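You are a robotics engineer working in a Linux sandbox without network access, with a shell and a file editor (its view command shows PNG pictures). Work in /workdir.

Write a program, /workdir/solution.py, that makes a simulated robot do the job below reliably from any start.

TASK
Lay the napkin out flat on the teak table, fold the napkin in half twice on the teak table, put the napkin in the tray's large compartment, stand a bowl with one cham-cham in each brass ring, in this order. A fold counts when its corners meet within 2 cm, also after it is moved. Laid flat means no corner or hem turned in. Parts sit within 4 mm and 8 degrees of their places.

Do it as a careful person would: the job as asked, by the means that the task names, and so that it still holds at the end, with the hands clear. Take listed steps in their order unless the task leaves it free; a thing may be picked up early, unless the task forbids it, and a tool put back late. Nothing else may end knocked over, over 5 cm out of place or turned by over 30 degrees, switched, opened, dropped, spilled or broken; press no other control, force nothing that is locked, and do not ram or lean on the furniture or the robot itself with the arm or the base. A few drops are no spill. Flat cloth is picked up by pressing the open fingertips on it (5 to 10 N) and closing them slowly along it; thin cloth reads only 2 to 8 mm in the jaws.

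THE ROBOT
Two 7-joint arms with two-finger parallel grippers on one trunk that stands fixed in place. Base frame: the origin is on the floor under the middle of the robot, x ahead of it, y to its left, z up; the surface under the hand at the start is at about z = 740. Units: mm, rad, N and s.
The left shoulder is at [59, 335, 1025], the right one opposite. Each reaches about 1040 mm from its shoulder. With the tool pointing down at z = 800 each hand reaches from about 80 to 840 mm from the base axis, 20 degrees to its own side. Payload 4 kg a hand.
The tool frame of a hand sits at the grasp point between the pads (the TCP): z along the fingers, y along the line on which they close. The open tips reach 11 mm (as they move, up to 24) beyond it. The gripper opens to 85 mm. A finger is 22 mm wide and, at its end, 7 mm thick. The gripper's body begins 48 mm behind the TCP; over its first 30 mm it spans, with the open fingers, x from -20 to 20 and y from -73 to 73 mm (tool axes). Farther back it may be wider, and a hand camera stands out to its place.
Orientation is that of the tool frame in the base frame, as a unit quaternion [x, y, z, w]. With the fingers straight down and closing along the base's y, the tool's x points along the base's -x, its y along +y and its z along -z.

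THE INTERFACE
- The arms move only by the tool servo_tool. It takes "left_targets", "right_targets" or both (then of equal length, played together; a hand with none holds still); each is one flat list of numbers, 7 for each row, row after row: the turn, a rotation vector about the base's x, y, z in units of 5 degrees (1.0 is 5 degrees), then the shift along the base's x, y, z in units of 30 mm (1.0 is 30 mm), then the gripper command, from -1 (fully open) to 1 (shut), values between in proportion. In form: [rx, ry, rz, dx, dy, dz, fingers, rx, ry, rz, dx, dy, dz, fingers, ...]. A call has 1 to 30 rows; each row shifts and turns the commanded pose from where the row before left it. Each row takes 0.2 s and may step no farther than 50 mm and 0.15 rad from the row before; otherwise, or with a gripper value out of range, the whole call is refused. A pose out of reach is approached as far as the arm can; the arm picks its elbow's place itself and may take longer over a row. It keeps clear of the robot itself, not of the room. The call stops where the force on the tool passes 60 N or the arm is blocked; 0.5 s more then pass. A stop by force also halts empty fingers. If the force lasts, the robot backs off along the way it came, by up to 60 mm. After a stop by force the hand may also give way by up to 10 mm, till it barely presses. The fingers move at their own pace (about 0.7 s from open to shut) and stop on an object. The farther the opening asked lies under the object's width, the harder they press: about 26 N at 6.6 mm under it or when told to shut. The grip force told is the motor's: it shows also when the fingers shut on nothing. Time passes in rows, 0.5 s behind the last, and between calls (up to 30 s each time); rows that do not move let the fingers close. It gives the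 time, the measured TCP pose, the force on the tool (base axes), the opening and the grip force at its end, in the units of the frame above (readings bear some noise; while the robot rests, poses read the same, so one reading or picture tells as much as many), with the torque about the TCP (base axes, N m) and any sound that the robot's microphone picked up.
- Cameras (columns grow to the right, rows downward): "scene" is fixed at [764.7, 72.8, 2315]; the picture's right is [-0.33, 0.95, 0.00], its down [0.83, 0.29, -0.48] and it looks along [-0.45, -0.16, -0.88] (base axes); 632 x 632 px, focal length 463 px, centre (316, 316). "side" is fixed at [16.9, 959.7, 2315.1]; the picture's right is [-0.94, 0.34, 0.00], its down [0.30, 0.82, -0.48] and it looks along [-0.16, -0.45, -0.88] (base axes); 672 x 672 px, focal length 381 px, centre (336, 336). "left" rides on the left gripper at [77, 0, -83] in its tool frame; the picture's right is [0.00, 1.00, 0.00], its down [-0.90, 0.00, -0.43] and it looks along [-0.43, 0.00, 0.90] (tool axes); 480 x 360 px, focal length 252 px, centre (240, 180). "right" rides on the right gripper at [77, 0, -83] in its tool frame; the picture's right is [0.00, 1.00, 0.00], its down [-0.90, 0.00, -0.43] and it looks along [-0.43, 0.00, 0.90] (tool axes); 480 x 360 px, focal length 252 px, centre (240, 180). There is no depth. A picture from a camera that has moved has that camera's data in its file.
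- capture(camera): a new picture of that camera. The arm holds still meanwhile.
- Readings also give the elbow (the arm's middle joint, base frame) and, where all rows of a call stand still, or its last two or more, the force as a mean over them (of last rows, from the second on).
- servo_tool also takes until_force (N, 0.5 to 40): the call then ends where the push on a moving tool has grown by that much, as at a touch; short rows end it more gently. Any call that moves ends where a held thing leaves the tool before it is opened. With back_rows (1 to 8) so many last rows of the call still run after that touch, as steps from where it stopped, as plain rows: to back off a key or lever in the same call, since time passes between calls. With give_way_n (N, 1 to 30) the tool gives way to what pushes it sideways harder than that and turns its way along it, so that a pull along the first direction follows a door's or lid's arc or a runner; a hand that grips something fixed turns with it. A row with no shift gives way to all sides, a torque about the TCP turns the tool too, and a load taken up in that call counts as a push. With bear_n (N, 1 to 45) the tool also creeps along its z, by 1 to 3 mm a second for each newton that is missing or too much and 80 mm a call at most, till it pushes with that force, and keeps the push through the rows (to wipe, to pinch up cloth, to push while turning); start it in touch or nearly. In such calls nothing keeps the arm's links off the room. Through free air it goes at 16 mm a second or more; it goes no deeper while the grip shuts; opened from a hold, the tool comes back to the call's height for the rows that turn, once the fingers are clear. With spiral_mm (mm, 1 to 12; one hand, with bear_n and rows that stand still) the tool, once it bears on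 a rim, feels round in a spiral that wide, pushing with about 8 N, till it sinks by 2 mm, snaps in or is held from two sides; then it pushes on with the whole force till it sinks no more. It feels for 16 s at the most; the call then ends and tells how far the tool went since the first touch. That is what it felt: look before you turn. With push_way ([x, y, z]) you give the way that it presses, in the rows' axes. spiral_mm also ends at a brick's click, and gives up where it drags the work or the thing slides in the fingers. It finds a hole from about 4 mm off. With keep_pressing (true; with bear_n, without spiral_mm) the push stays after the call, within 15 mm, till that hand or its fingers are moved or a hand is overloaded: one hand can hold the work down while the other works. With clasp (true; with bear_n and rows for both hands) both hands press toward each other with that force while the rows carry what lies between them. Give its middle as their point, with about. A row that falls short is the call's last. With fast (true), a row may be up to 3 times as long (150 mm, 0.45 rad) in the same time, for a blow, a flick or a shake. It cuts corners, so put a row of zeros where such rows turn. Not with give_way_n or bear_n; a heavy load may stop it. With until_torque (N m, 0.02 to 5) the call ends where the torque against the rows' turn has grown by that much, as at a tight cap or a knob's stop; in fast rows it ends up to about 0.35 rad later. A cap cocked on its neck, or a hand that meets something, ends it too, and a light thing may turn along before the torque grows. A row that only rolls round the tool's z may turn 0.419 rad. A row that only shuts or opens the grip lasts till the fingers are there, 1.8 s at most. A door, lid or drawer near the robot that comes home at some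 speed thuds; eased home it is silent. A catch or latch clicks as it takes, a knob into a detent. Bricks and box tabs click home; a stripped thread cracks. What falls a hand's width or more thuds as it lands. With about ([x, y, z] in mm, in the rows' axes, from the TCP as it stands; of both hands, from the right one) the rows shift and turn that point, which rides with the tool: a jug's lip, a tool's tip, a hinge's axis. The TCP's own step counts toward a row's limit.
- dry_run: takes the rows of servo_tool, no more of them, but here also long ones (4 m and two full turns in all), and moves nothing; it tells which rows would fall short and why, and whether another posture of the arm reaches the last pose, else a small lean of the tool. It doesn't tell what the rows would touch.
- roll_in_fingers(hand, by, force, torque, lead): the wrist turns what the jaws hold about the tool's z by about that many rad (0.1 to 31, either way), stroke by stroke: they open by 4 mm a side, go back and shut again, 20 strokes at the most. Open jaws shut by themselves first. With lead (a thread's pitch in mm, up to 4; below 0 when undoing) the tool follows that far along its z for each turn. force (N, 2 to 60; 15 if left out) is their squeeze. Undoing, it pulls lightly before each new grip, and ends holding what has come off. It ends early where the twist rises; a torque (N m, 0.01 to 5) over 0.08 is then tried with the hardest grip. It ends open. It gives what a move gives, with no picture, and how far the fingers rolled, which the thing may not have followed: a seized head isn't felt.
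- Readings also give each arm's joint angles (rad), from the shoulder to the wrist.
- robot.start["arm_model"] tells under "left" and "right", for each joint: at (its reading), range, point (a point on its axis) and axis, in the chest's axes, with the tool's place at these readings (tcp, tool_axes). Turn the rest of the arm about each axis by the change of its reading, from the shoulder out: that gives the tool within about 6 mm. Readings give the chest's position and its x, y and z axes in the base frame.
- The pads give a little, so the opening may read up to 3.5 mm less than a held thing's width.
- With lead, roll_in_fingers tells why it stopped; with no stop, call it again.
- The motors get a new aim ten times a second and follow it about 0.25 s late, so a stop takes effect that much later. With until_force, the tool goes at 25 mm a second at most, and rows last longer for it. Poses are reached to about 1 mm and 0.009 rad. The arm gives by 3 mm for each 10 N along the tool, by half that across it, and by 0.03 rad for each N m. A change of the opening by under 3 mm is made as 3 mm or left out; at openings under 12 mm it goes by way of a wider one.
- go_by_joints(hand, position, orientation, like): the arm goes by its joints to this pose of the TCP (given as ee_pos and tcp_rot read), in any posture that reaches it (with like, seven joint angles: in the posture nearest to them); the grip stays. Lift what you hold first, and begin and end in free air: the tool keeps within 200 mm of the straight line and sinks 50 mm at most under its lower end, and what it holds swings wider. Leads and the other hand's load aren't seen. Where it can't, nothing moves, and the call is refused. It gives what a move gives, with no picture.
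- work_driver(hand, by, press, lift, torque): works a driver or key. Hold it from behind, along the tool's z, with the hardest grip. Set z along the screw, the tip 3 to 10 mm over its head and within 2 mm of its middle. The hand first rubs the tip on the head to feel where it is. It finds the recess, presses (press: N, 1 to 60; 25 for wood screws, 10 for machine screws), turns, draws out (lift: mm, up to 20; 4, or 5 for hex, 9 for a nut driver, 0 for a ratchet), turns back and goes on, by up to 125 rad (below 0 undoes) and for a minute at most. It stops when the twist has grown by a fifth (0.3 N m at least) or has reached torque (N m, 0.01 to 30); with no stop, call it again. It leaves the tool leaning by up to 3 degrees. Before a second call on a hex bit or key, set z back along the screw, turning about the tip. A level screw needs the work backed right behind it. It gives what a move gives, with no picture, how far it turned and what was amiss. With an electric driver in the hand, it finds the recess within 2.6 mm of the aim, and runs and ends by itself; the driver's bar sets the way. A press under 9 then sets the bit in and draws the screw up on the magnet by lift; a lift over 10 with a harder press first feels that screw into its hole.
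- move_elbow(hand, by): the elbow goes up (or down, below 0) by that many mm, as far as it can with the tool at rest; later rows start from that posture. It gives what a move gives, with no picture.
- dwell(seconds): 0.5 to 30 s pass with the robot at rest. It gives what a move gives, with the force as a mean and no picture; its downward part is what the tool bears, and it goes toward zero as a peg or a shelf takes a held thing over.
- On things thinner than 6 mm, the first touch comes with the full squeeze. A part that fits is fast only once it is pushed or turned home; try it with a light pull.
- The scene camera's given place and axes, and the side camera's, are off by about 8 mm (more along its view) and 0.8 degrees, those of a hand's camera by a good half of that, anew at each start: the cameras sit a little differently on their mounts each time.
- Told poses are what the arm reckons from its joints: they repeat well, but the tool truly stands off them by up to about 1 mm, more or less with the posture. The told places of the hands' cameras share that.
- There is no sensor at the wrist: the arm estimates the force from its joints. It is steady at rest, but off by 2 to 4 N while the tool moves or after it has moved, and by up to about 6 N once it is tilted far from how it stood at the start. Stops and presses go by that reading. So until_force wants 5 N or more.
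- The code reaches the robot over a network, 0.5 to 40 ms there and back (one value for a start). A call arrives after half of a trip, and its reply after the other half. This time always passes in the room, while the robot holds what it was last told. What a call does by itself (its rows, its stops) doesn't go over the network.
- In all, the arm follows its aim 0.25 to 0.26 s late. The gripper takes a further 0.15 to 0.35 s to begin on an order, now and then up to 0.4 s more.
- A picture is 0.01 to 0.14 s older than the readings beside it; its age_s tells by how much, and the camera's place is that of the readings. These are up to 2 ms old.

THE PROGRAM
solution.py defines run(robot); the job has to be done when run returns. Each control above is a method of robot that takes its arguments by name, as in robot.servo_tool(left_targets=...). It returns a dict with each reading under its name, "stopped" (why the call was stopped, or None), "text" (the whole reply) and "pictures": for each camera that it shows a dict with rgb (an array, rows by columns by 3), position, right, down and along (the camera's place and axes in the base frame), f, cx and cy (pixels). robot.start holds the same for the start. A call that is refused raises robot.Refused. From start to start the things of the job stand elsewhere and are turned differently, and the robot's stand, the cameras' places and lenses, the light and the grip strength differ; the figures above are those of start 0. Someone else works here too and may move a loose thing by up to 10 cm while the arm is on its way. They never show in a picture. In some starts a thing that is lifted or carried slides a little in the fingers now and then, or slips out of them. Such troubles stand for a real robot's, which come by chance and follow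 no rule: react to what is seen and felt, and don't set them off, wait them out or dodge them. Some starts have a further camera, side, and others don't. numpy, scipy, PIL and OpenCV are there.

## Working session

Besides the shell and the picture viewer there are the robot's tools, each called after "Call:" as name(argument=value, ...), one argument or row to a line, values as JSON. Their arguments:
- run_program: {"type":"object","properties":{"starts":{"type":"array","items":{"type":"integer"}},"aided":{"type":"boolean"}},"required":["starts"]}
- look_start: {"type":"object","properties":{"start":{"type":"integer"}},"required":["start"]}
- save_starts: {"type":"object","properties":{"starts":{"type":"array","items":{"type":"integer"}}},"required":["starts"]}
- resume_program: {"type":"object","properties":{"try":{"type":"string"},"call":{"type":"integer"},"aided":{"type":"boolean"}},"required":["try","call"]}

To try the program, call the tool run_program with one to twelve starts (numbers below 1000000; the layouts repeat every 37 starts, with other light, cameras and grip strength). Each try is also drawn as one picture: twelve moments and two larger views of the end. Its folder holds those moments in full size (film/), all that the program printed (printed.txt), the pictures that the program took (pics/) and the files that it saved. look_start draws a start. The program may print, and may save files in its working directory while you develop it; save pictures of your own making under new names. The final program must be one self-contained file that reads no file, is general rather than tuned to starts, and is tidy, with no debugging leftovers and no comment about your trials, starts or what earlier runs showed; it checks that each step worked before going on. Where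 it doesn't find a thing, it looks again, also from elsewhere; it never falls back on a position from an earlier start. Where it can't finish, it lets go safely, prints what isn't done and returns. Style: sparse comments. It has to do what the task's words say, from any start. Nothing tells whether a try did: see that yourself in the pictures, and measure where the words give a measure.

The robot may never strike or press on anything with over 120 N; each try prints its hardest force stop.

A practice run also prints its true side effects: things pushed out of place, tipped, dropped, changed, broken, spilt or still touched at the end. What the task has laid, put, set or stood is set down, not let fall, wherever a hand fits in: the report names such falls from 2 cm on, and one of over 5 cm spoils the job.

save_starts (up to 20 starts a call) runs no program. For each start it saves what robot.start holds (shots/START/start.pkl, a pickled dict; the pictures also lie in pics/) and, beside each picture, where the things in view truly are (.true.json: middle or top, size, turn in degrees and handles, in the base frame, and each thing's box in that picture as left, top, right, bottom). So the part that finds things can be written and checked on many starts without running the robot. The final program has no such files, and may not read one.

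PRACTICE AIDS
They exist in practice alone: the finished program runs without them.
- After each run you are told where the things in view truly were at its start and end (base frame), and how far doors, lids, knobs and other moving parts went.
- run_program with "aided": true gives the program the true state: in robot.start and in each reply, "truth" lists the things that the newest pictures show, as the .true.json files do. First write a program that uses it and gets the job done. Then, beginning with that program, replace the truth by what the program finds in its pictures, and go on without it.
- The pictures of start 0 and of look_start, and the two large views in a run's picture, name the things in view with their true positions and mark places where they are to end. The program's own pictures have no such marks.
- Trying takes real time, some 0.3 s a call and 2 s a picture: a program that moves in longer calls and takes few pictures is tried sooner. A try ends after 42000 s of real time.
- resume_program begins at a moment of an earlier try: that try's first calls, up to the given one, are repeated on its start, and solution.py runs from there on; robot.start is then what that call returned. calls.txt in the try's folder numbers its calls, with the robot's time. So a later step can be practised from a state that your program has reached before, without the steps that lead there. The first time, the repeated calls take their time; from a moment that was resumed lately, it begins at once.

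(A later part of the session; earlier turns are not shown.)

```bash
cd /workdir && cat dev/p4.py; cat dev/tail.py; cat dev/mk.sh; cat dev/x1.py
```

```text
# ---------------------------------------------------------------- the napkin

class Hold:
    """The hands that hold the napkin, side by side and moved as one."""

    def __init__(self, grips, turn):
        self.yaw = {hand: grip[3] + turn for hand, grip in grips.items()}
        self.half = norm(grips['left'][:2] - grips['right'][:2]) / 2 if len(grips) == 2 else 0

    def at(self, xy, height, width=0, step=30):
        leg = {'step': step}
        for hand, yaw in self.yaw.items():
            place = np.asarray(xy) + (0, SIDE[hand] * self.half)
            leg[hand] = leaned(hand, pose(place, CLOTH + height, nearest(yaws(hand, place, yaw, 5), yaw), width))
        return leg

    def laying(self, end, ahead, hanging, drag, low):
        """Legs that brush the hanging edge on to the table and lay the rest after it, ending low over the end."""
        curve = ((0, 1.1), (0.2, 0.92), (0.42, 0.78), (0.64, 0.58), (0.83, 0.35), (0.95, 0.16), (1, 0))
        return [self.at(end - (1 - done) * (hanging + drag) * ahead, max(height * hanging, low), step=25 if done < 0.9 else 14)
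                for done, height in curve]


class Folder:
    """Spreads, folds and stows the napkin."""

    def __init__(self, scene, server):
        self.scene, self.arms, self.server = scene, scene.arms, server
        self.pushed, self.tried = 0.0, []

    @property
    def front(self):
        """Where the near hem of the flat napkin is to lie."""
        return max(self.scene.table[0, 0] + 35, min(300, self.scene.table[1, 0] - 470))

    def in_the_way(self, centre, radius):
        """How far a dish has to go to the left to leave a lane for the napkin beside the tray."""
        beside = self.front - 40 - radius < centre[0] < self.front + NAPKIN + 60 + radius
        return beside * max(0.0, self.scene.tray[1, 1] + LANE - (centre[1] - radius))

    @property
    def lane(self):
        return self.scene.tray[1, 1] + (LANE - max(self.in_the_way(*dish) for dish in self.scene.dishes())) / 2

    def clear_lane(self):
        """Tells whether anything had to be moved."""
        scene, moved = self.scene, False
        for index, bowl in enumerate(scene.bowls):
            if self.in_the_way(bowl, BOWL_RADIUS) > 12:
                hand = nearer_hand(bowl + (0, 200))
                spot = scene.free_spot(bowl, [hand], bowl, scene.tray[1, 1] + LANE + BOWL_RADIUS)
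                self.server.move_bowl(hand, index, spot)
                moved = True
        by = min(self.in_the_way(scene.plate, PLATE_RADIUS), 40 - self.pushed)
        if by > 12:
            self.server.push_plate(by)
            self.pushed, moved = self.pushed + by, True
        return moved

    def pinch(self, grips):
        """Presses the open fingertips on the cloth and closes them along it."""
        arms = self.arms
        level = {hand: grip[2] - 2.6 for hand, grip in grips.items()}

        def at(height=0.0, width=None, **pace):
            return dict({hand: changed(grip, z=level[hand] + height, width=width) for hand, grip in grips.items()}, **pace)

        arms.travel({hand: leaned(hand, changed(grip, z=CLEAR)) for hand, grip in grips.items()})
        arms.move(at(28), rest=2)
        unloaded = {hand: arms.force(hand)[2] for hand in grips}
        arms.move(at(6, step=12), at(), rest=2)
        for hand in grips:
            missing = 8 - (arms.force(hand)[2] - unloaded[hand])
            level[hand] -= np.clip(0.3 * missing, -4, 2) * (abs(missing) > 2.5)
        opening = max(grip[6] for grip in grips.values())
        arms.move(at(), *(at(0, width) for width in np.linspace(opening, 13, int(opening / 6.5))[1:]), at(1.6, 0), at(3.6, 0),
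                  rest=3)
        if min(arms.width(hand) for hand in grips) < 1.2:
            raise Trouble('the pinch missed the cloth')
        arms.move(at(25, 0, step=9))

    def tip_grips(self, cloth, hand, corner):
        """Pinches at a tip with both fingertips on the cloth."""
        outer = corner.place + 19 * corner.inward
        for turn in range(-45, 46, 15):
            closing = way(heading(corner.inward) + turn)
            if cloth.plan.at(cloth.mask, [outer + 50 * closing + k * left_of(closing) for k in (-6, 0, 6)]).min() > 0.5:
                for yaw in yaws(hand, outer, heading(closing) + 90, 180):
                    grip = pose(outer + 23 * closing, CLOTH, yaw, 46)
                    for along, most in ((way(yaw), 12), (None, 4)):
                        with contextlib.suppress(Trouble):
                            yield turn, leaned(hand, grip, along, most)
                            break

    def choose_pinches(self, cloth):
        """Pinches at two tips that are likely to be the ends of one hem, and whether that hem lies straight in front."""
        choices = []
        for first, second in itertools.permutations(cloth.corners, 2):
            chord, arc = first.place - second.place, (second.index - first.index) % len(cloth.outline)
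            if not 110 < norm(chord) < NAPKIN + 25:
                continue
            tips = dict(zip(HANDS, (first, second) if chord[1] > 0 else (second, first)))
            straight = chord[1] > 0.7 * NAPKIN and arc < norm(chord) + 20 and norm(chord) > NAPKIN - 20
            cost = abs(arc - NAPKIN) / 150 + 0.8 * (1 - abs(unit(chord)[1])) + 0.001 * (first.place + second.place)[0]
            cost -= sum(tip.square + max(tip.pattern, 0) for tip in tips.values())
            cost += 0.4 * sum(norm(tip.place - place) < 15 for tip in tips.values() for place in self.tried)
            options = [list(self.tip_grips(cloth, hand, tip)) for hand, tip in tips.items()]
            for (left_turn, left), (right_turn, right) in itertools.product(*options):
                if gap_between(left, right) > 12 and left[1] > right[1]:
                    turns = abs(left_turn - 45 * straight) + abs(right_turn + 45 * straight)
                    choices.append((cost + 0.003 * turns + 0.0003 * (left[3] - right[3]), left, right, tips, straight))
        if not choices:
            return None, False
        _, left, right, tips, straight = min(choices, key=lambda choice: choice[0])
        self.tried = [tip.place for tip in tips.values()] + self.tried[:2]
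        return {'left': left, 'right': right}, straight and all(tip.clean for tip in tips.values())

    def stretch(self, hold, xy, height):
        """Takes the hands apart until the cloth between them is just taut."""
        pulls = []
        hold.half -= 7
        self.arms.move(hold.at(xy, height))
        while hold.half < NAPKIN / 2 - 6 and all(self.arms.width(hand) > 0.5 for hand in HANDS):
            hold.half += 4
            self.arms.move(hold.at(xy, height))
            pulls.append((self.arms.force('right')[1] - self.arms.force('left')[1]) / 2)
            tension = pulls[-1] - np.median(pulls[:-1] or pulls)
            if tension > 2.3:
                hold.half -= (tension - 1) / 1.2
                return

    def spread(self, cloth):
        """Hangs the napkin up by two tips and lays it out: away from the robot, then by the near hem toward it."""
        grips, by_near_hem = self.choose_pinches(cloth)
        if grips is None:
            return self.toss(cloth)
        self.pinch(grips)
        hold = Hold(grips, 90 - heading(grips['left'][:2] - grips['right'][:2]))
        if by_near_hem:
            end, ahead, hanging, low = np.array([self.front + 59, self.lane]), way(180), NAPKIN - 59, 0
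        else:
            end, ahead, hanging, low = np.array([self.front + 295, self.lane]), way(0), NAPKIN - 40, 14
        start = end - (hanging + 35) * ahead
        here = (grips['left'][:2] + grips['right'][:2]) / 2
        self.arms.move(hold.at((here[0] + 0.3 * (start[0] - here[0]), self.lane), 120), hold.at(start, 1.1 * hanging, step=36))
        self.stretch(hold, start, 1.1 * hanging)
        self.arms.move(*hold.laying(end, ahead, hanging, 35, low))
        self.arms.move(*(hold.at(end + width / 2 * ahead, low - 1, width) for width in range(7, 43, 7)), {}, {},
                       hold.at(end + 21 * ahead, 60, 42))

    def toss(self, cloth):
        """Lifts the napkin by one tip and draws it out, so that it lies in a new way."""
        tips = sorted(cloth.corners, key=lambda tip: any(norm(tip.place - place) < 15 for place in self.tried) - tip.square)
        for tip, hand in itertools.product(tips, (nearer_hand(cloth.centre), OTHER[nearer_hand(cloth.centre)])):
            for _, grip in sorted(self.tip_grips(cloth, hand, tip), key=lambda option: abs(option[0])):
                self.tried = [tip.place] + self.tried[:3]
                self.pinch({hand: grip})
                return self.draw_out({hand: grip})
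        raise Trouble('the napkin offers no place to pinch')

    def draw_out(self, grips):
        hold, end = Hold(grips, 0), np.array([self.front + 300, self.lane])
        if len(grips) == 2:
            hold.half = min(hold.half, NAPKIN / 2 - 20)
        self.arms.move(hold.at(end - (250, 0), 200), *hold.laying(end, way(0), 330, -50, 14))
        self.arms.move(hold.at(end, 14, 40), {}, {}, hold.at(end + (20, 0), 60, 40))

    def let_go(self):
        """Lays down cloth that a hand still holds."""
        grips = {hand: p for hand, p in self.arms.pose.items() if p[6] < 1 and self.arms.width(hand) > 0.5}
        if grips and min(p[2] for p in grips.values()) > CLOTH + 40:
            others = [hand for hand in HANDS if hand not in grips]
            for hand in others:
                self.arms.move({hand: leaned(hand, changed(self.arms.pose[hand], (0, 200 * SIDE[hand]), CLEAR + 150, OPEN))})
            self.draw_out(grips)

    def lay_flat(self):
        for _ in range(10):
            self.scene.survey()
            cloth = self.scene.look_at_napkin(None if self.clear_lane() else self.scene.shots[-2:])
            if cloth.lies_flat() and abs(cloth.centre[1] - self.lane) < 40 and abs(cloth.skew()) < 20:
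                if cloth.centre[0] < self.front + NAPKIN / 2 + 50:
                    return cloth
            try:
                self.spread(cloth)
            except Trouble as trouble:
                recover(self, trouble)
        raise Trouble('the napkin does not lie flat')

    def fold(self, grips, turn, end, ahead):
        """Lifts the napkin by its middle line, so that the halves hang together, and lays them down."""
        self.pinch(grips)
        hold = Hold(grips, turn)
        hanging = (NAPKIN - max(grip[6] for grip in grips.values())) / 2
        here = np.mean([grip[:2] for grip in grips.values()], 0)
        self.arms.move(hold.at(here, hanging + 22, step=20), hold.at(end - (hanging + FOLD_DRAG) * ahead, hanging + 22, step=20),
                       *hold.laying(end, ahead, hanging, FOLD_DRAG, 14))
        self.arms.move(dict(hold.at(end + 12 * ahead, 14, 24), rows=2), {}, {}, hold.at(end + 43 * ahead, 13, 24, step=12),
                       hold.at(end + 43 * ahead, 60, 24))

    def fold_first(self, cloth):
        near_right, far_right, far_left, near_left = cloth.quadrangle()
        along = unit(far_right + far_left - near_right - near_left)
        middles = {'left': (near_left + far_left) / 2, 'right': (near_right + far_right) / 2}
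        grips = {}
        for hand, side in SIDE.items():
            yaw = heading(along) + 90 * side
            grips[hand] = leaned(hand, pose(middles[hand] - 15 * way(yaw) + FIRST_BIAS * along, CLOTH, yaw, 46), way(yaw), 12)
        self.fold(grips, -heading(along), np.array([max(self.compartment[0] - 70, self.front), self.lane]), way(180))

    def single_grip(self, spot, closing, width, goal):
        """A pinch, for the hand that best reaches both it and the goal."""
        hand = min(HANDS, key=lambda hand: max(norm(place - SHOULDER[hand][:2]) for place in (spot, goal)))
        yaw = nearest(yaws(hand, spot, heading(closing) + 90, 180), 180 * SIDE[hand])
        return {hand: leaned(hand, pose(spot, CLOTH + 1, yaw, width), way(yaw), 20)}

    def fold_second(self, cloth):
        corners = cloth.quadrangle()
        ahead = unit(corners[:2].sum(0) - corners[2:].sum(0))
        spot = corners.mean(0) + SECOND_BIAS * ahead
        end = np.array([self.compartment[0], self.scene.tray[1, 1] + 70])
        self.fold(self.single_grip(spot, ahead, 55, end), -90 - heading(ahead), end, way(-90))

    @property
    def compartment(self):
        low, high = self.scene.tray
        return np.array([high[0] - (high[1] - low[1]) / 2, (low[1] + high[1]) / 2])

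    def stow(self, cloth):
        """Draws the folded napkin by its crease over the rim and into the large compartment."""
        corners = cloth.quadrangle()
        ahead = unit(corners[:2].sum(0) - corners[2:].sum(0))
        end = self.compartment - (0, 66)
        grips = self.single_grip(corners[:2].mean(0) - STOW_IN * ahead, ahead, STOW_WIDTH, end)
        self.pinch(grips)
        hold = Hold(grips, -90 - heading(ahead))
        entry = np.array([end[0], self.scene.tray[1, 1]])
        self.arms.move(hold.at(entry, 42, step=12), hold.at(end + (0, 40), 36, step=16), hold.at(end, 14, step=10))
        self.arms.move(dict(hold.at(end - (0, 8), 14, 24), rows=2), {}, {}, hold.at(end - (0, 14), 22, 24, step=8),
                       hold.at(end - (0, 30), 30, 24, step=8), hold.at(end - (0, 30), 70, 24))

    def fold_and_stow(self):
        scene = self.scene
        self.fold_first(self.lay_flat())
        cloth = scene.look_at_napkin()
        self.fold_second(cloth)
        cloth = scene.look_at_napkin()
        self.stow(cloth)
        scene.napkin = self.compartment
        cloth = scene.look_at_napkin()


def recover(folder, trouble):
    """Sets down what the hands hold, opens them and takes them up."""
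    print('Trying again:', trouble)
    arms = folder.arms
    for step in (folder.server.put_back, folder.let_go):
        with contextlib.suppress(Trouble):
            step()
    for hand in HANDS:
        with contextlib.suppress(Trouble):
            p = arms.pose[hand]
            arms.move({hand: changed(p, z=p[2] + 3, width=min(OPEN, max(p[6], arms.width(hand) + 12, 34))), 'rows': 2}, rest=2)


def run(robot):
    scene = Scene(Arms(robot))
    server = Server(scene)
    folder = Folder(scene, server)
    folder.fold_and_stow()
    server.serve()


# ======== practice only
import os, pickle, time, traceback, functools
np.set_printoptions(precision=1, suppress=True, linewidth=200)
LOG = open('log.txt', 'w', buffering=1)
RUN, START = int(os.path.basename(os.getcwd()).split('_')[0]), int(os.getcwd().split('start')[-1].split('_')[0])
D = dict(n=0, depth=0, calls=0, truth={}, step='', t=0, scene=None)
def log(*a): print(' ' * D['depth'] + ' '.join(str(x) for x in a), file=LOG)
def meet(q):
    q = np.array(q); return [round(norm(q[i] - q[j])) for i, j in ((0, 1), (1, 2), (2, 3), (3, 0), (0, 2), (1, 3))]
class Proxy:
    def __init__(s, r): s.r = r; s.start = r.start; s.Refused = r.Refused
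    def __getattr__(s, name):
        def call(**kw):
            D['calls'] += 1; rep = getattr(s.r, name)(**kw); D['t'] = rep.get('time', D['t'])
            if name == 'capture':
                h = kw['camera']; f = f"cap_{D['n']:03d}_{h}_{D['step']}.pkl"; D['n'] += 1
                pickle.dump(dict(D['arms'].reading, **rep, offsets=D['arms'].offsets), open(f, 'wb'))
                for t in rep.get('truth', []): D['truth'][t['name']] = [u for u in rep['truth'] if u['name'] == t['name']]
                log(f"#{D['calls']}", f)
            else:
                hs = [h for h in HANDS if h + '_targets' in kw or kw.get('hand') == h]
                odd = [l[:200] for l in rep['text'].split('\n') if 'out of reach' in l or 'sound' in l or 'heard' in l]
                log(f"#{D['calls']}", name[:5], rep['time'], *(f"{h[0]} {np.array(rep[h + '_ee_pos'])} F{np.array(rep[h + '_ft_force'])} w{rep[h + '_grip_width']}/{rep[h + '_grip_force']}" for h in hs), rep['stopped'] or '', odd or '')
            return rep
        return call
def traced(cls, *names):
    for name in names:
        def wrap(f, name=name):
            @functools.wraps(f)
            def g(s, *a, **k):
                if name in ('spread', 'fold_first', 'fold_second', 'stow', 'serve') and D['scene']:
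                    save = dict(offsets=D['arms'].offsets, pose=D['arms'].pose, **{x: getattr(D['scene'], x) for x in ('table', 'tray', 'plate', 'bowls', 'napkin')})
                    pickle.dump(save, open(f"state_{D['calls']}_{name}.pkl", 'wb'))
                log('>', name, *[x for x in a if isinstance(x, (str, int, float, dict, np.ndarray))]); D['depth'] += 1; old = D['step']; D['step'] = name
                try: r = f(s, *a, **k)
                except Trouble as e: log('TROUBLE', e); raise
                finally: D['depth'] -= 1; D['step'] = old
                T = D['truth']
                if name == 'look_at_napkin':
                    log('= cloth', r.centre, 'area %.3f' % (r.area / NAPKIN ** 2), r.whole, 'flat', r.lies_flat(), 'quad', r.quadrangle().round().astype(int).tolist(), [(k.place.round().astype(int).tolist(), round(k.square, 2), round(k.pattern, 2)) for k in r.corners])
                    if 'napkin' in T: t = T['napkin'][0]; log('= TRUE', np.array(t['own_corners']).astype(int).tolist(), t['lies_open'], t['top_z'], 'meet', meet(t['own_corners']))
                    D['looks'] = D.get('looks', 0) + 1
                    pickle.dump(dict(rgb=r.plan.rgb.astype('u1'), origin=r.plan.origin, outline=r.outline, corners=[(k.place, k.square, k.pattern) for k in r.corners], truth=T.get('napkin'), after=D.get('last', '')), open(f"cloth_{D['looks']:02d}.pkl", 'wb'))
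                elif name == 'survey':
                    log('= table', s.table.ravel(), 'tray', s.tray.ravel(), 'plate', s.plate, 'bowls', *s.bowls, 'napkin', s.napkin)
                    log('= TRUE', {n: [t['centre'][:2] for t in T.get(n, [])] for n in ('teal tray', 'sweets plate', 'steel katori bowl')})
                elif name == 'find_bowl': log('= bowl', s.scene.bowls[a[1]], r, 'rings', *s.rings, 'TRUE', [t['centre'] for t in T.get('steel katori bowl', [])])
                elif r is not None and name != 'lay_flat': log('=', r)
                if name in ('spread', 'toss', 'fold_first', 'fold_second', 'stow'): D['last'] = name
                return r
            return g
        setattr(cls, name, wrap(getattr(cls, name)))
traced(Scene, 'survey', 'look_at_napkin')
traced(Server, 'find_bowl', 'find_loose_sweet', 'fill', 'move_bowl', 'find_places', 'stand', 'serve', 'push_plate', 'put_back')
traced(Folder, 'pinch', 'choose_pinches', 'stretch', 'spread', 'toss', 'let_go', 'fold_first', 'fold_second', 'stow')
_arms, _scene = Arms.__init__, Scene.__init__
def _a(s, robot): D['arms'] = s; _arms(s, robot)
def _s(s, arms): D['scene'] = s; _scene(s, arms)
Arms.__init__, Scene.__init__ = _a, _s
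_run = run
def run(robot):
    t = time.time()
    try: globals().get('trial', _run)(Proxy(robot))
    except Exception as e: log(traceback.format_exc()); print('EXC', repr(e))
    log('real', round(time.time() - t))
#!/bin/bash
cd /workdir; cat dev/p1.py dev/p2.py dev/p3.py dev/p4.py dev/tail.py "$@" > solution.py; python3 -m py_compile solution.py && wc -l solution.py
def trial(robot):
    scene = Scene(Arms(robot)); server = Server(scene); folder = Folder(scene, server)
    if START in (7, 11): server.serve()
    else: folder.fold_and_stow()
```

```bash
cd /workdir && tail -n 42 runs/018_start7/log.txt | cut -c1-260; echo ------; tail -n 32 runs/018_start11/log.txt | cut -c1-260
```

```text
   TROUBLE stopped in row 1 (right hand): the held thing left the tool; the commanded pose is now the measured one
  TROUBLE stopped in row 1 (right hand): the held thing left the tool; the commanded pose is now the measured one
 TROUBLE stopped in row 1 (right hand): the held thing left the tool; the commanded pose is now the measured one
Traceback (most recent call last):
  File "solution.py", line 1177, in run
    try: globals().get('trial', _run)(Proxy(robot))
         ~~~~~~~~~~~~~~~~~~~~~~~~~~~~^^^^^^^^^^^^^^
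  File "solution.py", line 1182, in trial
    if START in (7, 11): server.serve()
                         ~~~~~~~~~~~~^^
  File "solution.py", line 1149, in g
    try: r = f(s, *a, **k)
             ~^^^^^^^^^^^^
  File "solution.py", line 821, in serve
    self.stand(index, ring)
    ~~~~~~~~~~^^^^^^^^^^^^^
  File "solution.py", line 1149, in g
    try: r = f(s, *a, **k)
             ~^^^^^^^^^^^^
  File "solution.py", line 806, in stand
    self.move_bowl(hands[0], index, goal, ring)
    ~~~~~~~~~~~~~~^^^^^^^^^^^^^^^^^^^^^^^^^^^^^
  File "solution.py", line 1149, in g
    try: r = f(s, *a, **k)
             ~^^^^^^^^^^^^
  File "solution.py", line 767, in move_bowl
    self.carry(hand, leaned(hand, changed(held, 50 * way(held[3]))))
    ~~~~~~~~~~^^^^^^^^^^^^^^^^^^^^^^^^^^^^^^^^^^^^^^^^^^^^^^^^^^^^^^
  File "solution.py", line 689, in carry
    arms.move(*(dict(leg, step=32) for leg in arms.route(arms.pose, {hand: to})), rest=2)
    ~~~~~~~~~^^^^^^^^^^^^^^^^^^^^^^^^^^^^^^^^^^^^^^^^^^^^^^^^^^^^^^^^^^^^^^^^^^^^^^^^^^^^
  File "solution.py", line 468, in move
    self.play(path[first:first + 31])
    ~~~~~~~~~^^^^^^^^^^^^^^^^^^^^^^^^
  File "solution.py", line 478, in play
    self.follow(path[-1], self.robot.servo_tool, **rows)
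    ~~~~~~~~~~~^^^^^^^^^^^^^^^^^^^^^^^^^^^^^^^^^^^^^^^^^
  File "solution.py", line 488, in follow
    raise Trouble(self.reading['stopped'] or 'a hand fell short')
<run_path>.Trouble: stopped in row 1 (right hand): the held thing left the tool; the commanded pose is now the measured one

real 220
------
  File "solution.py", line 1149, in g
    try: r = f(s, *a, **k)
             ~^^^^^^^^^^^^
  File "solution.py", line 821, in serve
    self.stand(index, ring)
    ~~~~~~~~~~^^^^^^^^^^^^^
  File "solution.py", line 1149, in g
    try: r = f(s, *a, **k)
             ~^^^^^^^^^^^^
  File "solution.py", line 806, in stand
    self.move_bowl(hands[0], index, goal, ring)
    ~~~~~~~~~~~~~~^^^^^^^^^^^^^^^^^^^^^^^^^^^^^
  File "solution.py", line 1149, in g
    try: r = f(s, *a, **k)
             ~^^^^^^^^^^^^
  File "solution.py", line 764, in move_bowl
    self.take(hand, grip, 68, 2 * BOWL_RADIUS)
    ~~~~~~~~~^^^^^^^^^^^^^^^^^^^^^^^^^^^^^^^^^
  File "solution.py", line 684, in take
    arms.move({hand: changed(grip, z=grip[2] + lift, width=squeezed), 'step': 14})
    ~~~~~~~~~^^^^^^^^^^^^^^^^^^^^^^^^^^^^^^^^^^^^^^^^^^^^^^^^^^^^^^^^^^^^^^^^^^^^^
  File "solution.py", line 468, in move
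    self.play(path[first:first + 31])
    ~~~~~~~~~^^^^^^^^^^^^^^^^^^^^^^^^
  File "solution.py", line 478, in play
    self.follow(path[-1], self.robot.servo_tool, **rows)
    ~~~~~~~~~~~^^^^^^^^^^^^^^^^^^^^^^^^^^^^^^^^^^^^^^^^^
  File "solution.py", line 488, in follow
    raise Trouble(self.reading['stopped'] or 'a hand fell short')
<run_path>.Trouble: stopped in row 3 (right hand): the held thing left the tool; the commanded pose is now the measured one

real 250
```

```bash
cd /workdir && cat dev/cl.py dev/caps.py; cat dev/e6.py | head -120; ls runs/018_start0
```

```text
import sys,glob,pickle,cv2,numpy as np
sys.path.insert(0,'/workdir/dev')
from caps import sheet,label
cols,size=int(sys.argv[1]),int(sys.argv[2]);ims=[]
for r in sys.argv[3:]:
    fs=sorted(glob.glob(r+'/cloth_*.pkl')) if not r.endswith('.pkl') else [r]
    row=[]
    for f in fs[:cols] if not r.endswith('.pkl') else fs:
        d=pickle.load(open(f,'rb'));im=d['rgb'].astype('f');im=np.ascontiguousarray((255*np.clip(im/np.percentile(im,99),0,1)**.8).astype('u1'))
        px=lambda p:tuple(int(round(v)) for v in (np.array(p[:2])-d['origin'])[::-1])
        for p,s,t in d['corners']:
            cv2.circle(im,px(p),4,(0,255,0) if s>.85 and t>.5 else (255,255,0),-1)
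            cv2.putText(im,f'{s*100:.0f}/{t*100:.0f}',px(p+[-8,-25]),0,.55,(0,0,0),3);cv2.putText(im,f'{s*100:.0f}/{t*100:.0f}',px(p+[-8,-25]),0,.55,(255,255,255),1)
        if d['truth']:
            for q in d['truth'][0]['own_corners']: cv2.circle(im,px(q),8,(255,0,255),2)
        im=im[40:-40,40:-40]
        row.append(label(cv2.resize(im,(size,size),interpolation=cv2.INTER_AREA),f.split('start')[1].split('/')[0]+' '+f[-6:-4]+' '+d['after']+(' %.2f'%d['truth'][0]['lies_open'] if d['truth'] else '')))
    ims+=row+([np.zeros((size,size,3),'u1')]*(cols-len(row)) if not r.endswith('.pkl') else [])
sheet(ims,cols)
import sys,pickle,glob,os,cv2,numpy as np
def load(f):
    d=pickle.load(open(f,'rb'));h=os.path.basename(f).split('_')[2].split('.')[0];return d,h,d['pictures'][h]
def sheet(ims,cols,out='dev/t.png'):
    H=max(i.shape[0] for i in ims);W=max(i.shape[1] for i in ims);o=[]
    for i in ims:
        if i.ndim==2:i=np.dstack([i]*3)
        c=np.zeros((H,W,3),np.uint8);c[:i.shape[0],:i.shape[1]]=i;o.append(c)
    while len(o)%cols:o.append(np.zeros_like(o[0]))
    cv2.imwrite(out,np.vstack([np.hstack(o[i:i+cols]) for i in range(0,len(o),cols)])[...,::-1])
def label(im,t):
    im=np.ascontiguousarray(im).copy();cv2.putText(im,t,(3,14),0,.5,(255,255,0),1);return im
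if __name__=='__main__':
    cols,sc=int(sys.argv[1]),float(sys.argv[2]);ims=[]
    for f in sys.argv[3:]:
        d,h,p=load(f);im=cv2.resize(p['rgb'],None,fx=sc,fy=sc,interpolation=cv2.INTER_AREA if sc<1 else cv2.INTER_CUBIC)
        ims.append(label(im,f.split('start')[1].split('/')[0]+' '+os.path.basename(f)[4:-4]))
    sheet(ims,cols)
def lay(g, drop):
    c = g.corners()[:, :2]; W = 46
    a, b = unit([.97, .23]), unit([-.27, .96])
    pr = c[3] + (W / 2 + 9) * a + 14 * b
    a2, b2 = unit([-.45, -.89]), unit([-.93, .35])
    pl = c[2] + (W / 2 + 9) * a2 + 14 * b2
    Rr = tool(ang(a) - 90)
    g.go(right=([*pr, 800], Rr, W), left=([pl[0], pl[1] + 200, 900], tool(-20), W))
    g.pinch({'right': (pr, Rr)}, W, 2)
    g.go(right=([pr[0], pr[1] - 30, 775], tool(-90)), left=([pl[0], pl[1] + 20, 830], tool(ang(a2) + 90 + 0)), step=30)
    g.look('left')
    d = g.corners()[2, :2] - c[2]
    g.pinch({'left': (pl + d, g.R['left'])}, W, 2)
    def two(x, z, w=None, hw=127, **k): return dict(left=([x, -65 + hw, z], tool(90), w), right=([x, -65 - hw, z], tool(-90), w), **k)
    g.path([dict(right=([450, -185, 900], tool(-90)), left=([450, 50, 900], tool(20)), step=30), two(560, 1080, hw=118)])
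    for hw in range(123, 150, 4):
        rep = g.go(**two(560, 1080, hw=hw))
        if rep['right_ft_force'][1] - rep['left_ft_force'][1] > 5: break
    hw -= 1
    g.path([two(700, 1070, hw=hw, step=30), two(700, 1045, hw=hw, n=2), two(610, 920, hw=hw, step=30), two(480, 800, hw=hw, step=30), two(425, 765 + drop, hw=hw, step=25)])
    g.look('left'); g.look('right')
    g.path([two(425, 765 + drop, 50, hw=hw, n=3), dict(n=2), two(425, 850, hw=hw, step=30)])
    g.look('left'); g.look('right')
def over(g, x=560):
    g.path([dict(left=([450, 300, 1000], tool(60), 85), right=([x, -65, 980], tool(0, -25), 85))])
    g.look('right')
def fold1(g, mode, W=46):
    c = g.corners()[:, :2]
    o = np.argsort(c[:, 0]); near, far = c[o[:2]], c[o[2:]]
    near = near[np.argsort(near[:, 1])]; far = far[np.argsort(far[:, 1])]
    a = unit(far.mean(0) - near.mean(0)); b = unit(near[1] - near[0])
    if mode == 'x': ia, ib, yl, yr = W / 2 + 9, 14, 90, -90
    if mode == 'y': ia, ib, yl, yr = 14, W / 2 + 9, 0, 0
    if mode == 'd': ia, ib, yl, yr = .707 * (W / 2 + 16), .707 * (W / 2 + 16), 45, -45
    S = {'right': (near[0] + ia * a + ib * b, tool(ang(a) + yr)), 'left': (near[1] + ia * a - ib * b, tool(ang(a) + yl))}
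    g.path([{h: ([*p, 830], R, W) for h, (p, R) in S.items()}])
    g.pinch(S, W, 2)
    back = {'x': 42, 'y': 22, 'd': 35}[mode]
    E = {'right': far[0] - back * a + ib * b, 'left': far[1] - back * a - ib * b}
    legs = [dict({h: ([*(S[h][0] + t * (E[h] - S[h][0])), 765 + z],) for h in H}, step=25) for t, z in [(.06, 35), (.25, 80), (.5, 105), (.75, 75), (.93, 35), (1, 15)]]
    g.path(legs)
    g.look('left'); g.look('right')
    g.path([dict({h: (None, None, 40) for h in H}, n=3), dict(n=2), dict({h: (g.p[h] + [0, 0, 80],) for h in H}, step=25)])
    g.look('left'); g.look('right')
def run(robot):
    g = Rig(robot); v = START // 37
    lay(g, [5, 15, 25, 5, 15, 25][v])
    over(g)
    if g.truth('napkin')[0]['lies_open'] > .9:
        fold1(g, 'xydxyd'[v])
        over(g, 600)
calls.txt
cap_000_left_survey.pkl
cap_001_right_survey.pkl
cap_002_left_survey.pkl
cap_003_right_survey.pkl
cap_004_left_survey.pkl
cap_005_right_survey.pkl
cap_006_left_survey.pkl
cap_007_right_survey.pkl
cap_008_left_survey.pkl
cap_009_right_survey.pkl
cap_010_left_survey.pkl
cap_011_right_survey.pkl
cap_012_left_survey.pkl
cap_013_right_survey.pkl
cap_014_left_survey.pkl
cap_015_right_survey.pkl
cap_016_left_survey.pkl
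cap_017_right_survey.pkl
cap_018_left_survey.pkl
cap_019_right_survey.pkl
cap_020_left_survey.pkl
cap_021_right_survey.pkl
cap_022_left_survey.pkl
cap_023_right_survey.pkl
cap_024_left_survey.pkl
cap_025_right_survey.pkl
cap_026_left_survey.pkl
cap_027_right_survey.pkl
cap_028_left_survey.pkl
cap_029_right_survey.pkl
cap_030_left_survey.pkl
cap_031_right_survey.pkl
cap_032_left_survey.pkl
cap_033_right_survey.pkl
cap_034_left_survey.pkl
cap_035_right_survey.pkl
cap_036_left_survey.pkl
cap_037_right_survey.pkl
cap_038_left_survey.pkl
cap_039_right_survey.pkl
cloth_01.pkl
cloth_02.pkl
cloth_03.pkl
cloth_04.pkl
cloth_05.pkl
cloth_06.pkl
cloth_07.pkl
cloth_08.pkl
cloth_09.pkl
cloth_10.pkl
film
film.png
log.txt
pics
printed.txt
solution.py
state_100_spread.pkl
state_123_spread.pkl
state_147_spread.pkl
state_167_spread.pkl
state_183_spread.pkl
state_33_spread.pkl
state_54_spread.pkl
state_67_spread.pkl
state_6_spread.pkl
state_86_spread.pkl
```

```bash
cd /workdir && grep -v '^  File\|^    ' runs/018_start7/log.txt | head -0; awk '/> stand/{f=1} f' runs/018_start7/log.txt | head -18 | cut -c1-250; echo ----; awk '/> stand/{f=1} f' runs/018_start11/log.txt | head -40 | cut -c1-250; cat runs/018_start7/printed.txt | tail -5
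```

```text
 > stand 1 0
  > move_bowl right 1 [ 284.1 -348.7] 0
   > find_bowl right 1 -90.0
    #56 servo 76.2 l [ 300.8  620.2 1040. ] F[-1.5 -0.9 -0.5] w85.1/0.2 r [255.6 364.2 884. ] F[ 0.8  0.9 -2.6] w85.1/0.1  
    #57 cap_019_right_find_bowl.pkl
   = bowl [258.3 422.7] 1 rings [ 284.1 -348.7] [ 282.9 -250.9] TRUE [[256.0, 423.0, 754.0], [242.0, 170.0, 754.0]]
   #58 servo 77.7 l [ 300.9  620.  1040. ] F[-1.3 -0.2 -0.4] w85.1/0.1 r [258.1 419.4 852.6] F[ 3.6 -0.3  1. ] w85.1/0.0  
   #59 servo 79.2 r [258.4 419.9 767.3] F[ 1.3  1.2 -1.6] w85.1/0.2  
   #60 servo 81.3 r [257.7 418.3 773.1] F[ 0.5  1.5 -0.3] w74.8/23.9  
   #61 servo 82.4 r [258.  418.1 811.9] F[ 1.7  2.7 -1.2] w69.3/2.1  
   #62 servo 82.9 r [258.2 415.5 811.6] F[ 0.6  2.5 -1.7] w64.9/0.1 stopped in row 1 (right hand): the held thing left the tool; the commanded pose is now the measured one 
   TROUBLE stopped in row 1 (right hand): the held thing left the tool; the commanded pose is now the measured one
  TROUBLE stopped in row 1 (right hand): the held thing left the tool; the commanded pose is now the measured one
 TROUBLE stopped in row 1 (right hand): the held thing left the tool; the commanded pose is now the measured one
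Traceback (most recent call last):
  File "solution.py", line 1177, in run
    try: globals().get('trial', _run)(Proxy(robot))
         ~~~~~~~~~~~~~~~~~~~~~~~~~~~~^^^^^^^^^^^^^^
----
 > stand 1 0
  > move_bowl left 1 [450.  -4.]
   > find_bowl left 1 165.0
    #47 servo 62.5 l [460.1 359.4 882.2] F[-0.9 -0.5  0.4] w84.7/0.0 r [ 299.1 -620.  1040.5] F[ 0.4 -0.8  0.4] w85.2/0.0  
    #48 cap_015_left_find_bowl.pkl
   = bowl [518.8 343.9] 1 rings [ 479.7 -450.4] [ 479.1 -352. ] TRUE [[517.0, 344.0, 754.0], [482.0, 144.0, 754.0]]
   #49 servo 63.9 l [519.4 344.  850.2] F[-1.4 -1.1  0.3] w84.7/0.1 r [ 299.3 -619.9 1040.4] F[-0.1 -0.6  1.8] w85.2/0.1  
   #50 servo 65.4 l [519.4 344.  765.6] F[0.1 0.2 1.6] w84.7/0.1  
   #51 servo 66.9 l [518.9 343.6 771.1] F[0.  0.  0.5] w73.9/19.6  
   #52 servo 68.0 l [519.  343.8 809.8] F[-0.1 -0.7 -0.1] w73.9/19.9  
   #53 servo 71.4 l [451.   -4.4 809.6] F[-0.2  0.1 -1. ] w73.9/19.8  
   #54 cap_016_left_move_bowl.pkl
   #55 servo 73.4 l [453.6  -4.5 771.8] F[-0.1 -1.2 -0.1] w73.9/19.9  
   #56 servo 75.1 l [454.2  -5.  796.1] F[ 0.4 -0.9  0.1] w85.2/0.0  
   > find_bowl left 1 165.0
    #57 servo 76.0 l [453.3  -5.  851. ] F[ 1.  -1.  -0.2] w85.2/0.1 r [ 299.4 -619.8 1040.4] F[-0.5 -2.3  1.4] w85.2/0.0  
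    #58 servo 77.2 l [391.3  11.6 882.7] F[-0.3 -1.2  0.7] w85.2/0.0 r [ 299.4 -619.8 1040.3] F[ 0.  -2.   0.7] w85.2/0.0  
    #59 cap_017_left_find_bowl.pkl
   = bowl [453.5  -4. ] 1 rings [ 479.7 -450.4] [ 479.1 -352. ] TRUE [[452.0, -4.0, 754.0], [482.0, 144.0, 754.0]]
  > move_bowl right 1 [ 479.7 -450.4] 0
   > find_bowl right 1 -165.0
    #60 servo 81.8 l [ 301.   619.3 1041.3] F[ 0.4 -1.1  1.1] w85.2/0.1 r [394.2 -19.3 882. ] F[-0.2 -0.2 -0.4] w85.2/0.0  
    #61 cap_018_right_find_bowl.pkl
   = bowl [452.1  -6.1] 1 rings [ 479.7 -450.4] [ 479.1 -352. ] TRUE [[452.0, -4.0, 754.0], [482.0, 144.0, 754.0]]
   #62 servo 83.2 l [ 301.1  618.9 1041.4] F[ 0.1 -1.2  0.8] w85.2/0.0 r [451.2  -5.9 849.8] F[-0.2  0.   0.1] w85.2/0.1  
   #63 servo 84.7 r [452.   -5.7 765. ] F[ 0.  -0.3  0.9] w85.2/0.1  
   #64 servo 86.2 r [452.1  -5.7 770.9] F[-0.5  0.3 -0.1] w74.4/20.3  
   #65 servo 87.3 r [451.4  -5.6 809.2] F[ 0.6 -0.8  1.8] w68.4/0.1 stopped in row 3 (right hand): the held thing left the tool; the commanded pose is now the measured one 
   TROUBLE stopped in row 3 (right hand): the held thing left the tool; the commanded pose is now the measured one
  TROUBLE stopped in row 3 (right hand): the held thing left the tool; the commanded pose is now the measured one
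 TROUBLE stopped in row 3 (right hand): the held thing left the tool; the commanded pose is now the measured one
Traceback (most recent call last):
  File "solution.py", line 1177, in run
    try: globals().get('trial', _run)(Proxy(robot))
         ~~~~~~~~~~~~~~~~~~~~~~~~~~~~^^^^^^^^^^^^^^
  File "solution.py", line 1182, in trial
    if START in (7, 11): server.serve()
                         ~~~~~~~~~~~~^^
  File "solution.py", line 1149, in g
    try: r = f(s, *a, **k)
EXC Trouble('stopped in row 1 (right hand): the held thing left the tool; the commanded pose is now the measured one')
```

```bash
cd /workdir && tail -5 runs/018_start11/calls.txt | cut -c1-400; ls runs/018_start11/film runs/018_start11/pics | head -60; grep -h "katori" -A12 shots/11/pics/*scene*.true.json | head -40; cat dev/s1.py | head -80
```

```text
61 81.8 s capture
62 83.2 s servo_tool
63 84.7 s servo_tool
64 86.2 s servo_tool
65 87.3 s servo_tool
runs/018_start11/film:
00_0s.png
01_6s.png
02_19s.png
03_26s.png
04_32s.png
05_43s.png
06_49s.png
07_60s.png
08_65s.png
09_71s.png
10_83s.png
11_87s.png

runs/018_start11/pics:
000_left.json
000_left.png
000_right.json
000_right.png
000_scene.json
000_scene.png
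000_side.json
000_side.png
002_left.json
002_left.png
003_right.json
003_right.png
006_left.json
006_left.png
007_right.json
007_right.png
009_left.json
009_left.png
012_left.json
012_left.png
015_left.json
015_left.png
024_left.json
024_left.png
031_left.json
031_left.png
033_left.json
033_left.png
036_left.json
036_left.png
038_left.json
038_left.png
046_left.json
046_left.png
053_left.json
053_left.png
056_right.json
056_right.png
058_left.json
058_left.png
066_left.json
066_left.png
072_left.json
072_left.png
074_right.json
{"time_s": 0.0, "things": [{"name": "napkin", "centre": [628.0, -113.0, 765.0], "corners": [[517.0, -60.0, 771.0], [547.0, -219.0, 741.0], [735.0, -138.0, 753.0], [714.0, -39.0, 741.0]], "top_z": 813.0, "own_corners": [[734.0, -132.0, 741.0], [714.0, -39.0, 741.0], [588.0, -21.0, 742.0], [547.0, -219.0, 741.0]], "lies_open": 0.29, "box": [202, 379, 261, 440]}, {"name": "teak table", "top": [683.0, -92.0, 740.0], "size": [955.0, 580.0], "yaw": 90.0}, {"name": "tray's large compartment", "top": [634.0, -400.0, 744.0], "size": [202.0, 200.0], "yaw": 90.0}, {"name": "steel katori bowl", "centre": [517.0, 344.0, 754.0], "size": [76.0, 74.0, 28.0], "yaw": -40.0, "tilt": 0, "foot_top_z": [740.0, 768.0], "box": [329, 459, 351, 483]}, {"name": "coconut cham-cham", "centre": [727.0, 206.0, 755.0], "size": [46.0, 24.0, 20.0], "yaw": -154.0, "tilt": 0, "foot_top_z": [745.0, 765.0], "box": [264, 484, 272, 498]}, {"name": "steel katori bowl", "centre": [482.0, 144.0, 754.0], "size": [76.0, 74.0, 28.0], "yaw": -150.0, "tilt": 0, "foot_top_z": [740.0, 768.0], "box": [294, 415, 315, 436]}, {"name": "coconut cham-cham", "centre": [751.0, 156.0, 755.0], "size": [46.0, 24.0, 20.0], "yaw": -154.0, "tilt": 0, "foot_top_z": [745.0, 765.0], "box": [249, 479, 257, 493]},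 {"name": "teal tray", "centre": [583.0, -400.0, 749.0], "size": [210.0, 310.0, 18.0], "yaw": -90.0, "tilt": 0, "foot_top_z": [740.0, 758.0], "box": [147, 321, 235, 398]}, {"name": "sweets plate", "centre": [739.0, 181.0, 748.0], "size": [140.0, 140.0, 16.0], "yaw": 116.0, "tilt": 0, "foot_top_z": [740.0, 756.0], "box": [240, 467, 281, 511]}, {"name": "large brass crown", "centre": [605.0, 505.0, 747.0], "size": [84.0, 84.0, 15.0], "yaw": -90.0, "tilt": 0, "foot_top_z": [740.0, 755.0], "box": [347, 514, 373, 543]}, {"name": "chrome bezel", "centre": [715.0, 472.0, 743.0], "size": [52.0, 52.0, 7.0], "yaw": -90.0, "tilt": 0, "foot_top_z": [740.0, 747.0], "box": [321, 540, 338, 559]}]}
def main(robot):
    g = Rig(robot); K = {}
    for t in robot.start['truth']: K.setdefault(t['name'], []).append(t)
    def both(tag): g.look('left', tag); g.look('right', tag)
    g.settle(left=leaned('left', pose((540, 330), 1100, 90, 85)), right=leaned('right', pose((540, -200), 1100, -90, 85))); both('ov1')
    g.settle(left=leaned('left', pose((500, 420), 1100, 90, 85, (0, -25))), right=leaned('right', pose((540, -10), 1100, -90, 85, (0, 25)))); both('ov2')
    nap = np.array(K['napkin'][0]['centre']); tray = np.array(K['teal tray'][0]['centre']); c = tray[:2] + [100, 308]
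    bowls = [np.array(t['centre']) for t in K['steel katori bowl']]
    park = {'left': pose((400, 480), 1000, 90, 85), 'right': pose((400, -480), 1000, -90, 85)}
    g.go(left=park['left'])
    for h in H[::-1]:
        s = SIDE[h]; az = ang(nap - SH[h])
        for k, (yaw, tilt, dist) in enumerate([(az + s * 180, -10, 330), (az + s * 20, 20, 300), (90 * s, 0, 300)]):
            g.settle(**{h: view(h, nap, dist, yaw, tilt)}); g.look(h, f'nap{k}')
        if h == 'right':
            g.settle(right=view(h, tray, 300, -90)); g.look(h, 'tray')
            g.settle(right=view(h, tray + [-100, 0, 0], 200, wrap(h, tray, 180))); g.look(h, 'rings')
            g.go(right=park['right'])
    h = 'left'; grip = [22, 20, 18][START % 3]
    sweets = K['coconut cham-cham']; plate = np.mean([t['centre'] for t in sweets], 0)
    g.settle(left=view(h, plate, 230, 90)); g.look(h, 'plate')
    for k, (t, b) in enumerate(zip(sweets, bowls)):
        p = np.array(t['centre']); yaw = wrap(h, p, t['yaw'], 180)
        g.settle(left=leaned(h, pose(p, 815, yaw, 40))); g.look(h, 'sweet')
        g.path([dict(left=leaned(h, pose(p, 775, yaw, 40))), dict(left=leaned(h, pose(p, 750, yaw, 40)), step=13)])
        q = g.p[h].copy(); q[6] = grip; g.path([dict(left=q, n=3), dict(n=2)])
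        g.path([dict(left=q + [0, 0, 45, 0, 0, 0, 0], step=20), dict(n=1)]); g.look(h, 'held')
        yaw = wrap(h, b, yaw, near=yaw)
        g.path([dict(left=pose(b, 795, yaw, grip), step=35), dict(left=pose(b, 765, yaw, grip), step=20), dict(left=pose(b, 748, yaw, grip), step=9), dict(n=2)])
        g.path([dict(left=pose(b, 748, yaw, 34), n=2), dict(n=1), dict(left=pose(b, 815, yaw, 34), step=25)])
        g.settle(left=view(h, b, 220, 90)); g.look(h, 'bowl')
    def carry(h, a, b, za, zb):
        yaw = wrap(h, a, 45, 90)
        g.settle(**{h: pose(a, za + 70, yaw, 85)}); g.look(h, 'overbowl')
        g.path([{h: pose(a, za + 35, yaw, 85)}, {h: pose(a, za + 15, yaw, 85), 'step': 10}])
        g.path([{h: pose(a, za + 15, yaw, 68), 'n': 3}, dict(n=2)])
        yb = wrap(h, b, 45, 90, near=yaw)
        g.path([{h: pose(a, 850, yaw, 68), 'step': 25}, {h: pose(b, 850, yb, 68), 'step': 35}, {h: pose(b, zb + 45, yb, 68), 'step': 25}, dict(n=2)]); g.look(h, 'carry')
        g.path([{h: pose(b, zb + 22, yb, 68), 'step': 15}, {h: pose(b, zb + 15, yb, 68), 'step': 4}, dict(n=2)])
        g.path([{h: pose(b, zb + 15, yb, 85), 'n': 3}, dict(n=1), {h: pose(b, zb + 70, yb, 85), 'step': 20}])
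        g.settle(**{h: view(h, [*b[:2], 750], 220, 90 * SIDE[h])}); g.look(h, 'set')
    for b, s in zip(bowls, (-1, 1)):
        ring = tray[:2] + [-100, 52 * s]; ok = lambda h, p: reaches(h, pose(p, 850, 0, 85))
        if ok('left', ring): carry('left', b, ring, 740, 744); continue
        mid = [m for m in (nap[:2] + [170, -40], nap[:2] + [-160, 0], nap[:2] + [60, -150]) if ok('left', m) and ok('right', m) and m[0] > c[0] - 250 and m[1] > c[1] - 150]
        if mid:
            carry('left', b, mid[0], 740, 740); g.go(left=park['left'])
            carry('right', mid[0], ring, 740, 744); g.go(right=park['right'])
```

```bash
cd /workdir && python3 dev/caps.py 3 1.0 runs/018_start11/cap_01[5-8]* runs/018_start7/cap_019*
```

```text
(no output)
```

View /workdir/dev/t.png

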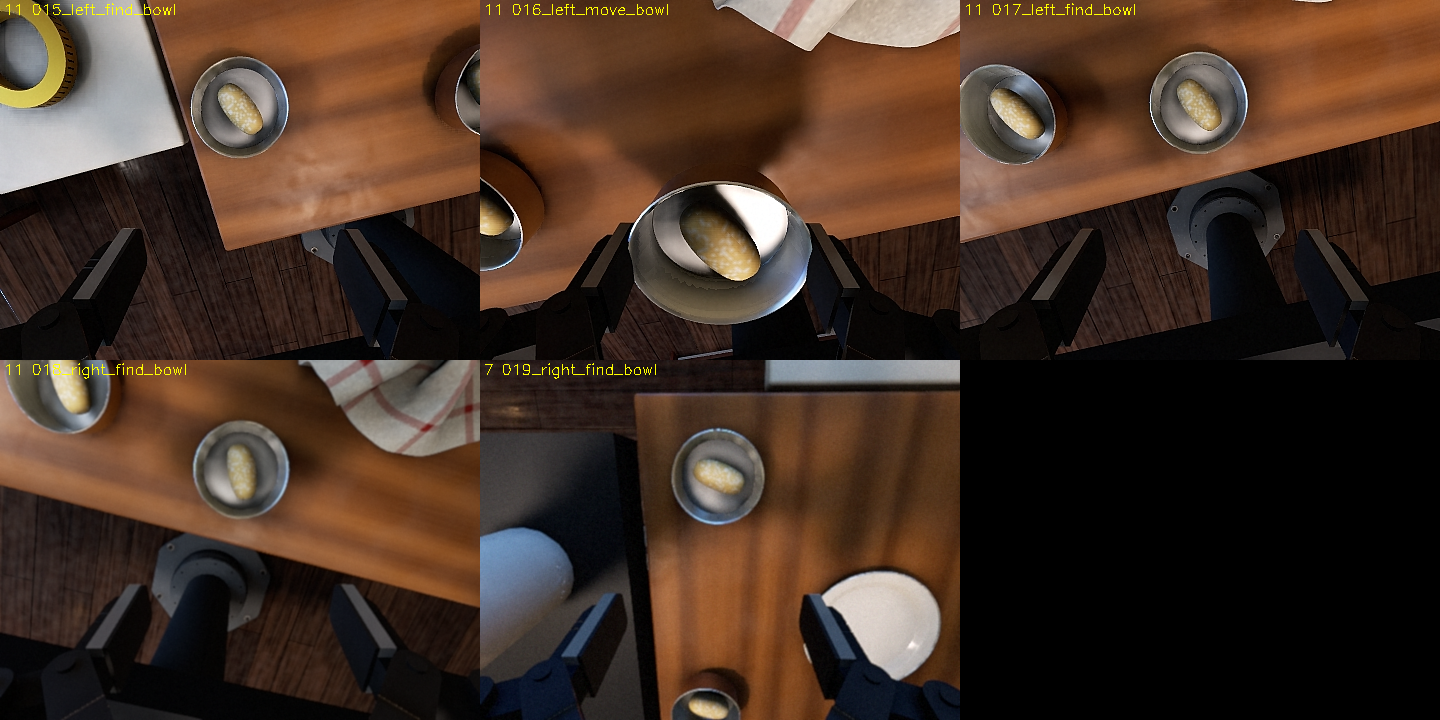

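```bash
cd /workdir && ls runs/016_start7 | head -40; for s in 1 2 3 7 9 11 13 21 22 23 25 33; do echo "== $s"; grep -c "left the tool" runs/016_start$s/log.txt; grep -o "w7[0-9.]*/[0-9.]*\|w6[0-9.]*/[0-9.]*" runs/016_start$s/log.txt | tr '\n' ' '; echo; done; head -5 runs/016_start7/log.txt | cut -c1-250
```

```text
calls.txt
cap_000_left_ov1.pkl
cap_001_right_ov1.pkl
cap_002_left_ov2.pkl
cap_003_right_ov2.pkl
cap_004_right_nap0.pkl
cap_005_right_nap1.pkl
cap_006_right_nap2.pkl
cap_007_right_tray.pkl
cap_008_right_rings.pkl
cap_009_left_nap0.pkl
cap_010_left_nap1.pkl
cap_011_left_nap2.pkl
cap_012_left_plate.pkl
cap_013_left_sweet.pkl
cap_014_left_held.pkl
cap_015_left_bowl.pkl
cap_016_left_sweet.pkl
cap_017_left_held.pkl
cap_018_left_bowl.pkl
cap_019_left_overbowl.pkl
cap_020_left_carry.pkl
cap_021_left_set.pkl
cap_022_right_overbowl.pkl
cap_023_right_carry.pkl
cap_024_right_set.pkl
cap_025_left_overbowl.pkl
cap_026_left_carry.pkl
cap_027_left_set.pkl
film
film.png
log.txt
pics
printed.txt
solution.py
== 1
0

== 2
0

== 3
0

== 7
0

== 9
0

== 11
0

== 13
0

== 21
0

== 22
0

== 23
0

== 25
0

== 33
0

go 15 5s 2.2 None {'left': ([495.1, 323.1, 1092.5], [-0.6, -0.5, -0.3], 85.1, 0.1), 'right': ([533.0, -181.0, 1076.4], [2.5, 3.0, -1.9], 85.1, 0.0)}
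   ! ['left hand out of reach, approached as far as the arm can: row 8 (row 8: joint 6, 7 at its end (1 is at the shoulder); short by 9.0 mm and 0.122 rad)']
   sync left [ 540.  330. 1100.   90.    0.    0.   85.]
     -> [4.9510e+02 3.2310e+02 1.0812e+03 4.8400e+01 1.0000e-01 0.0000e+00
 8.5000e+01]
```

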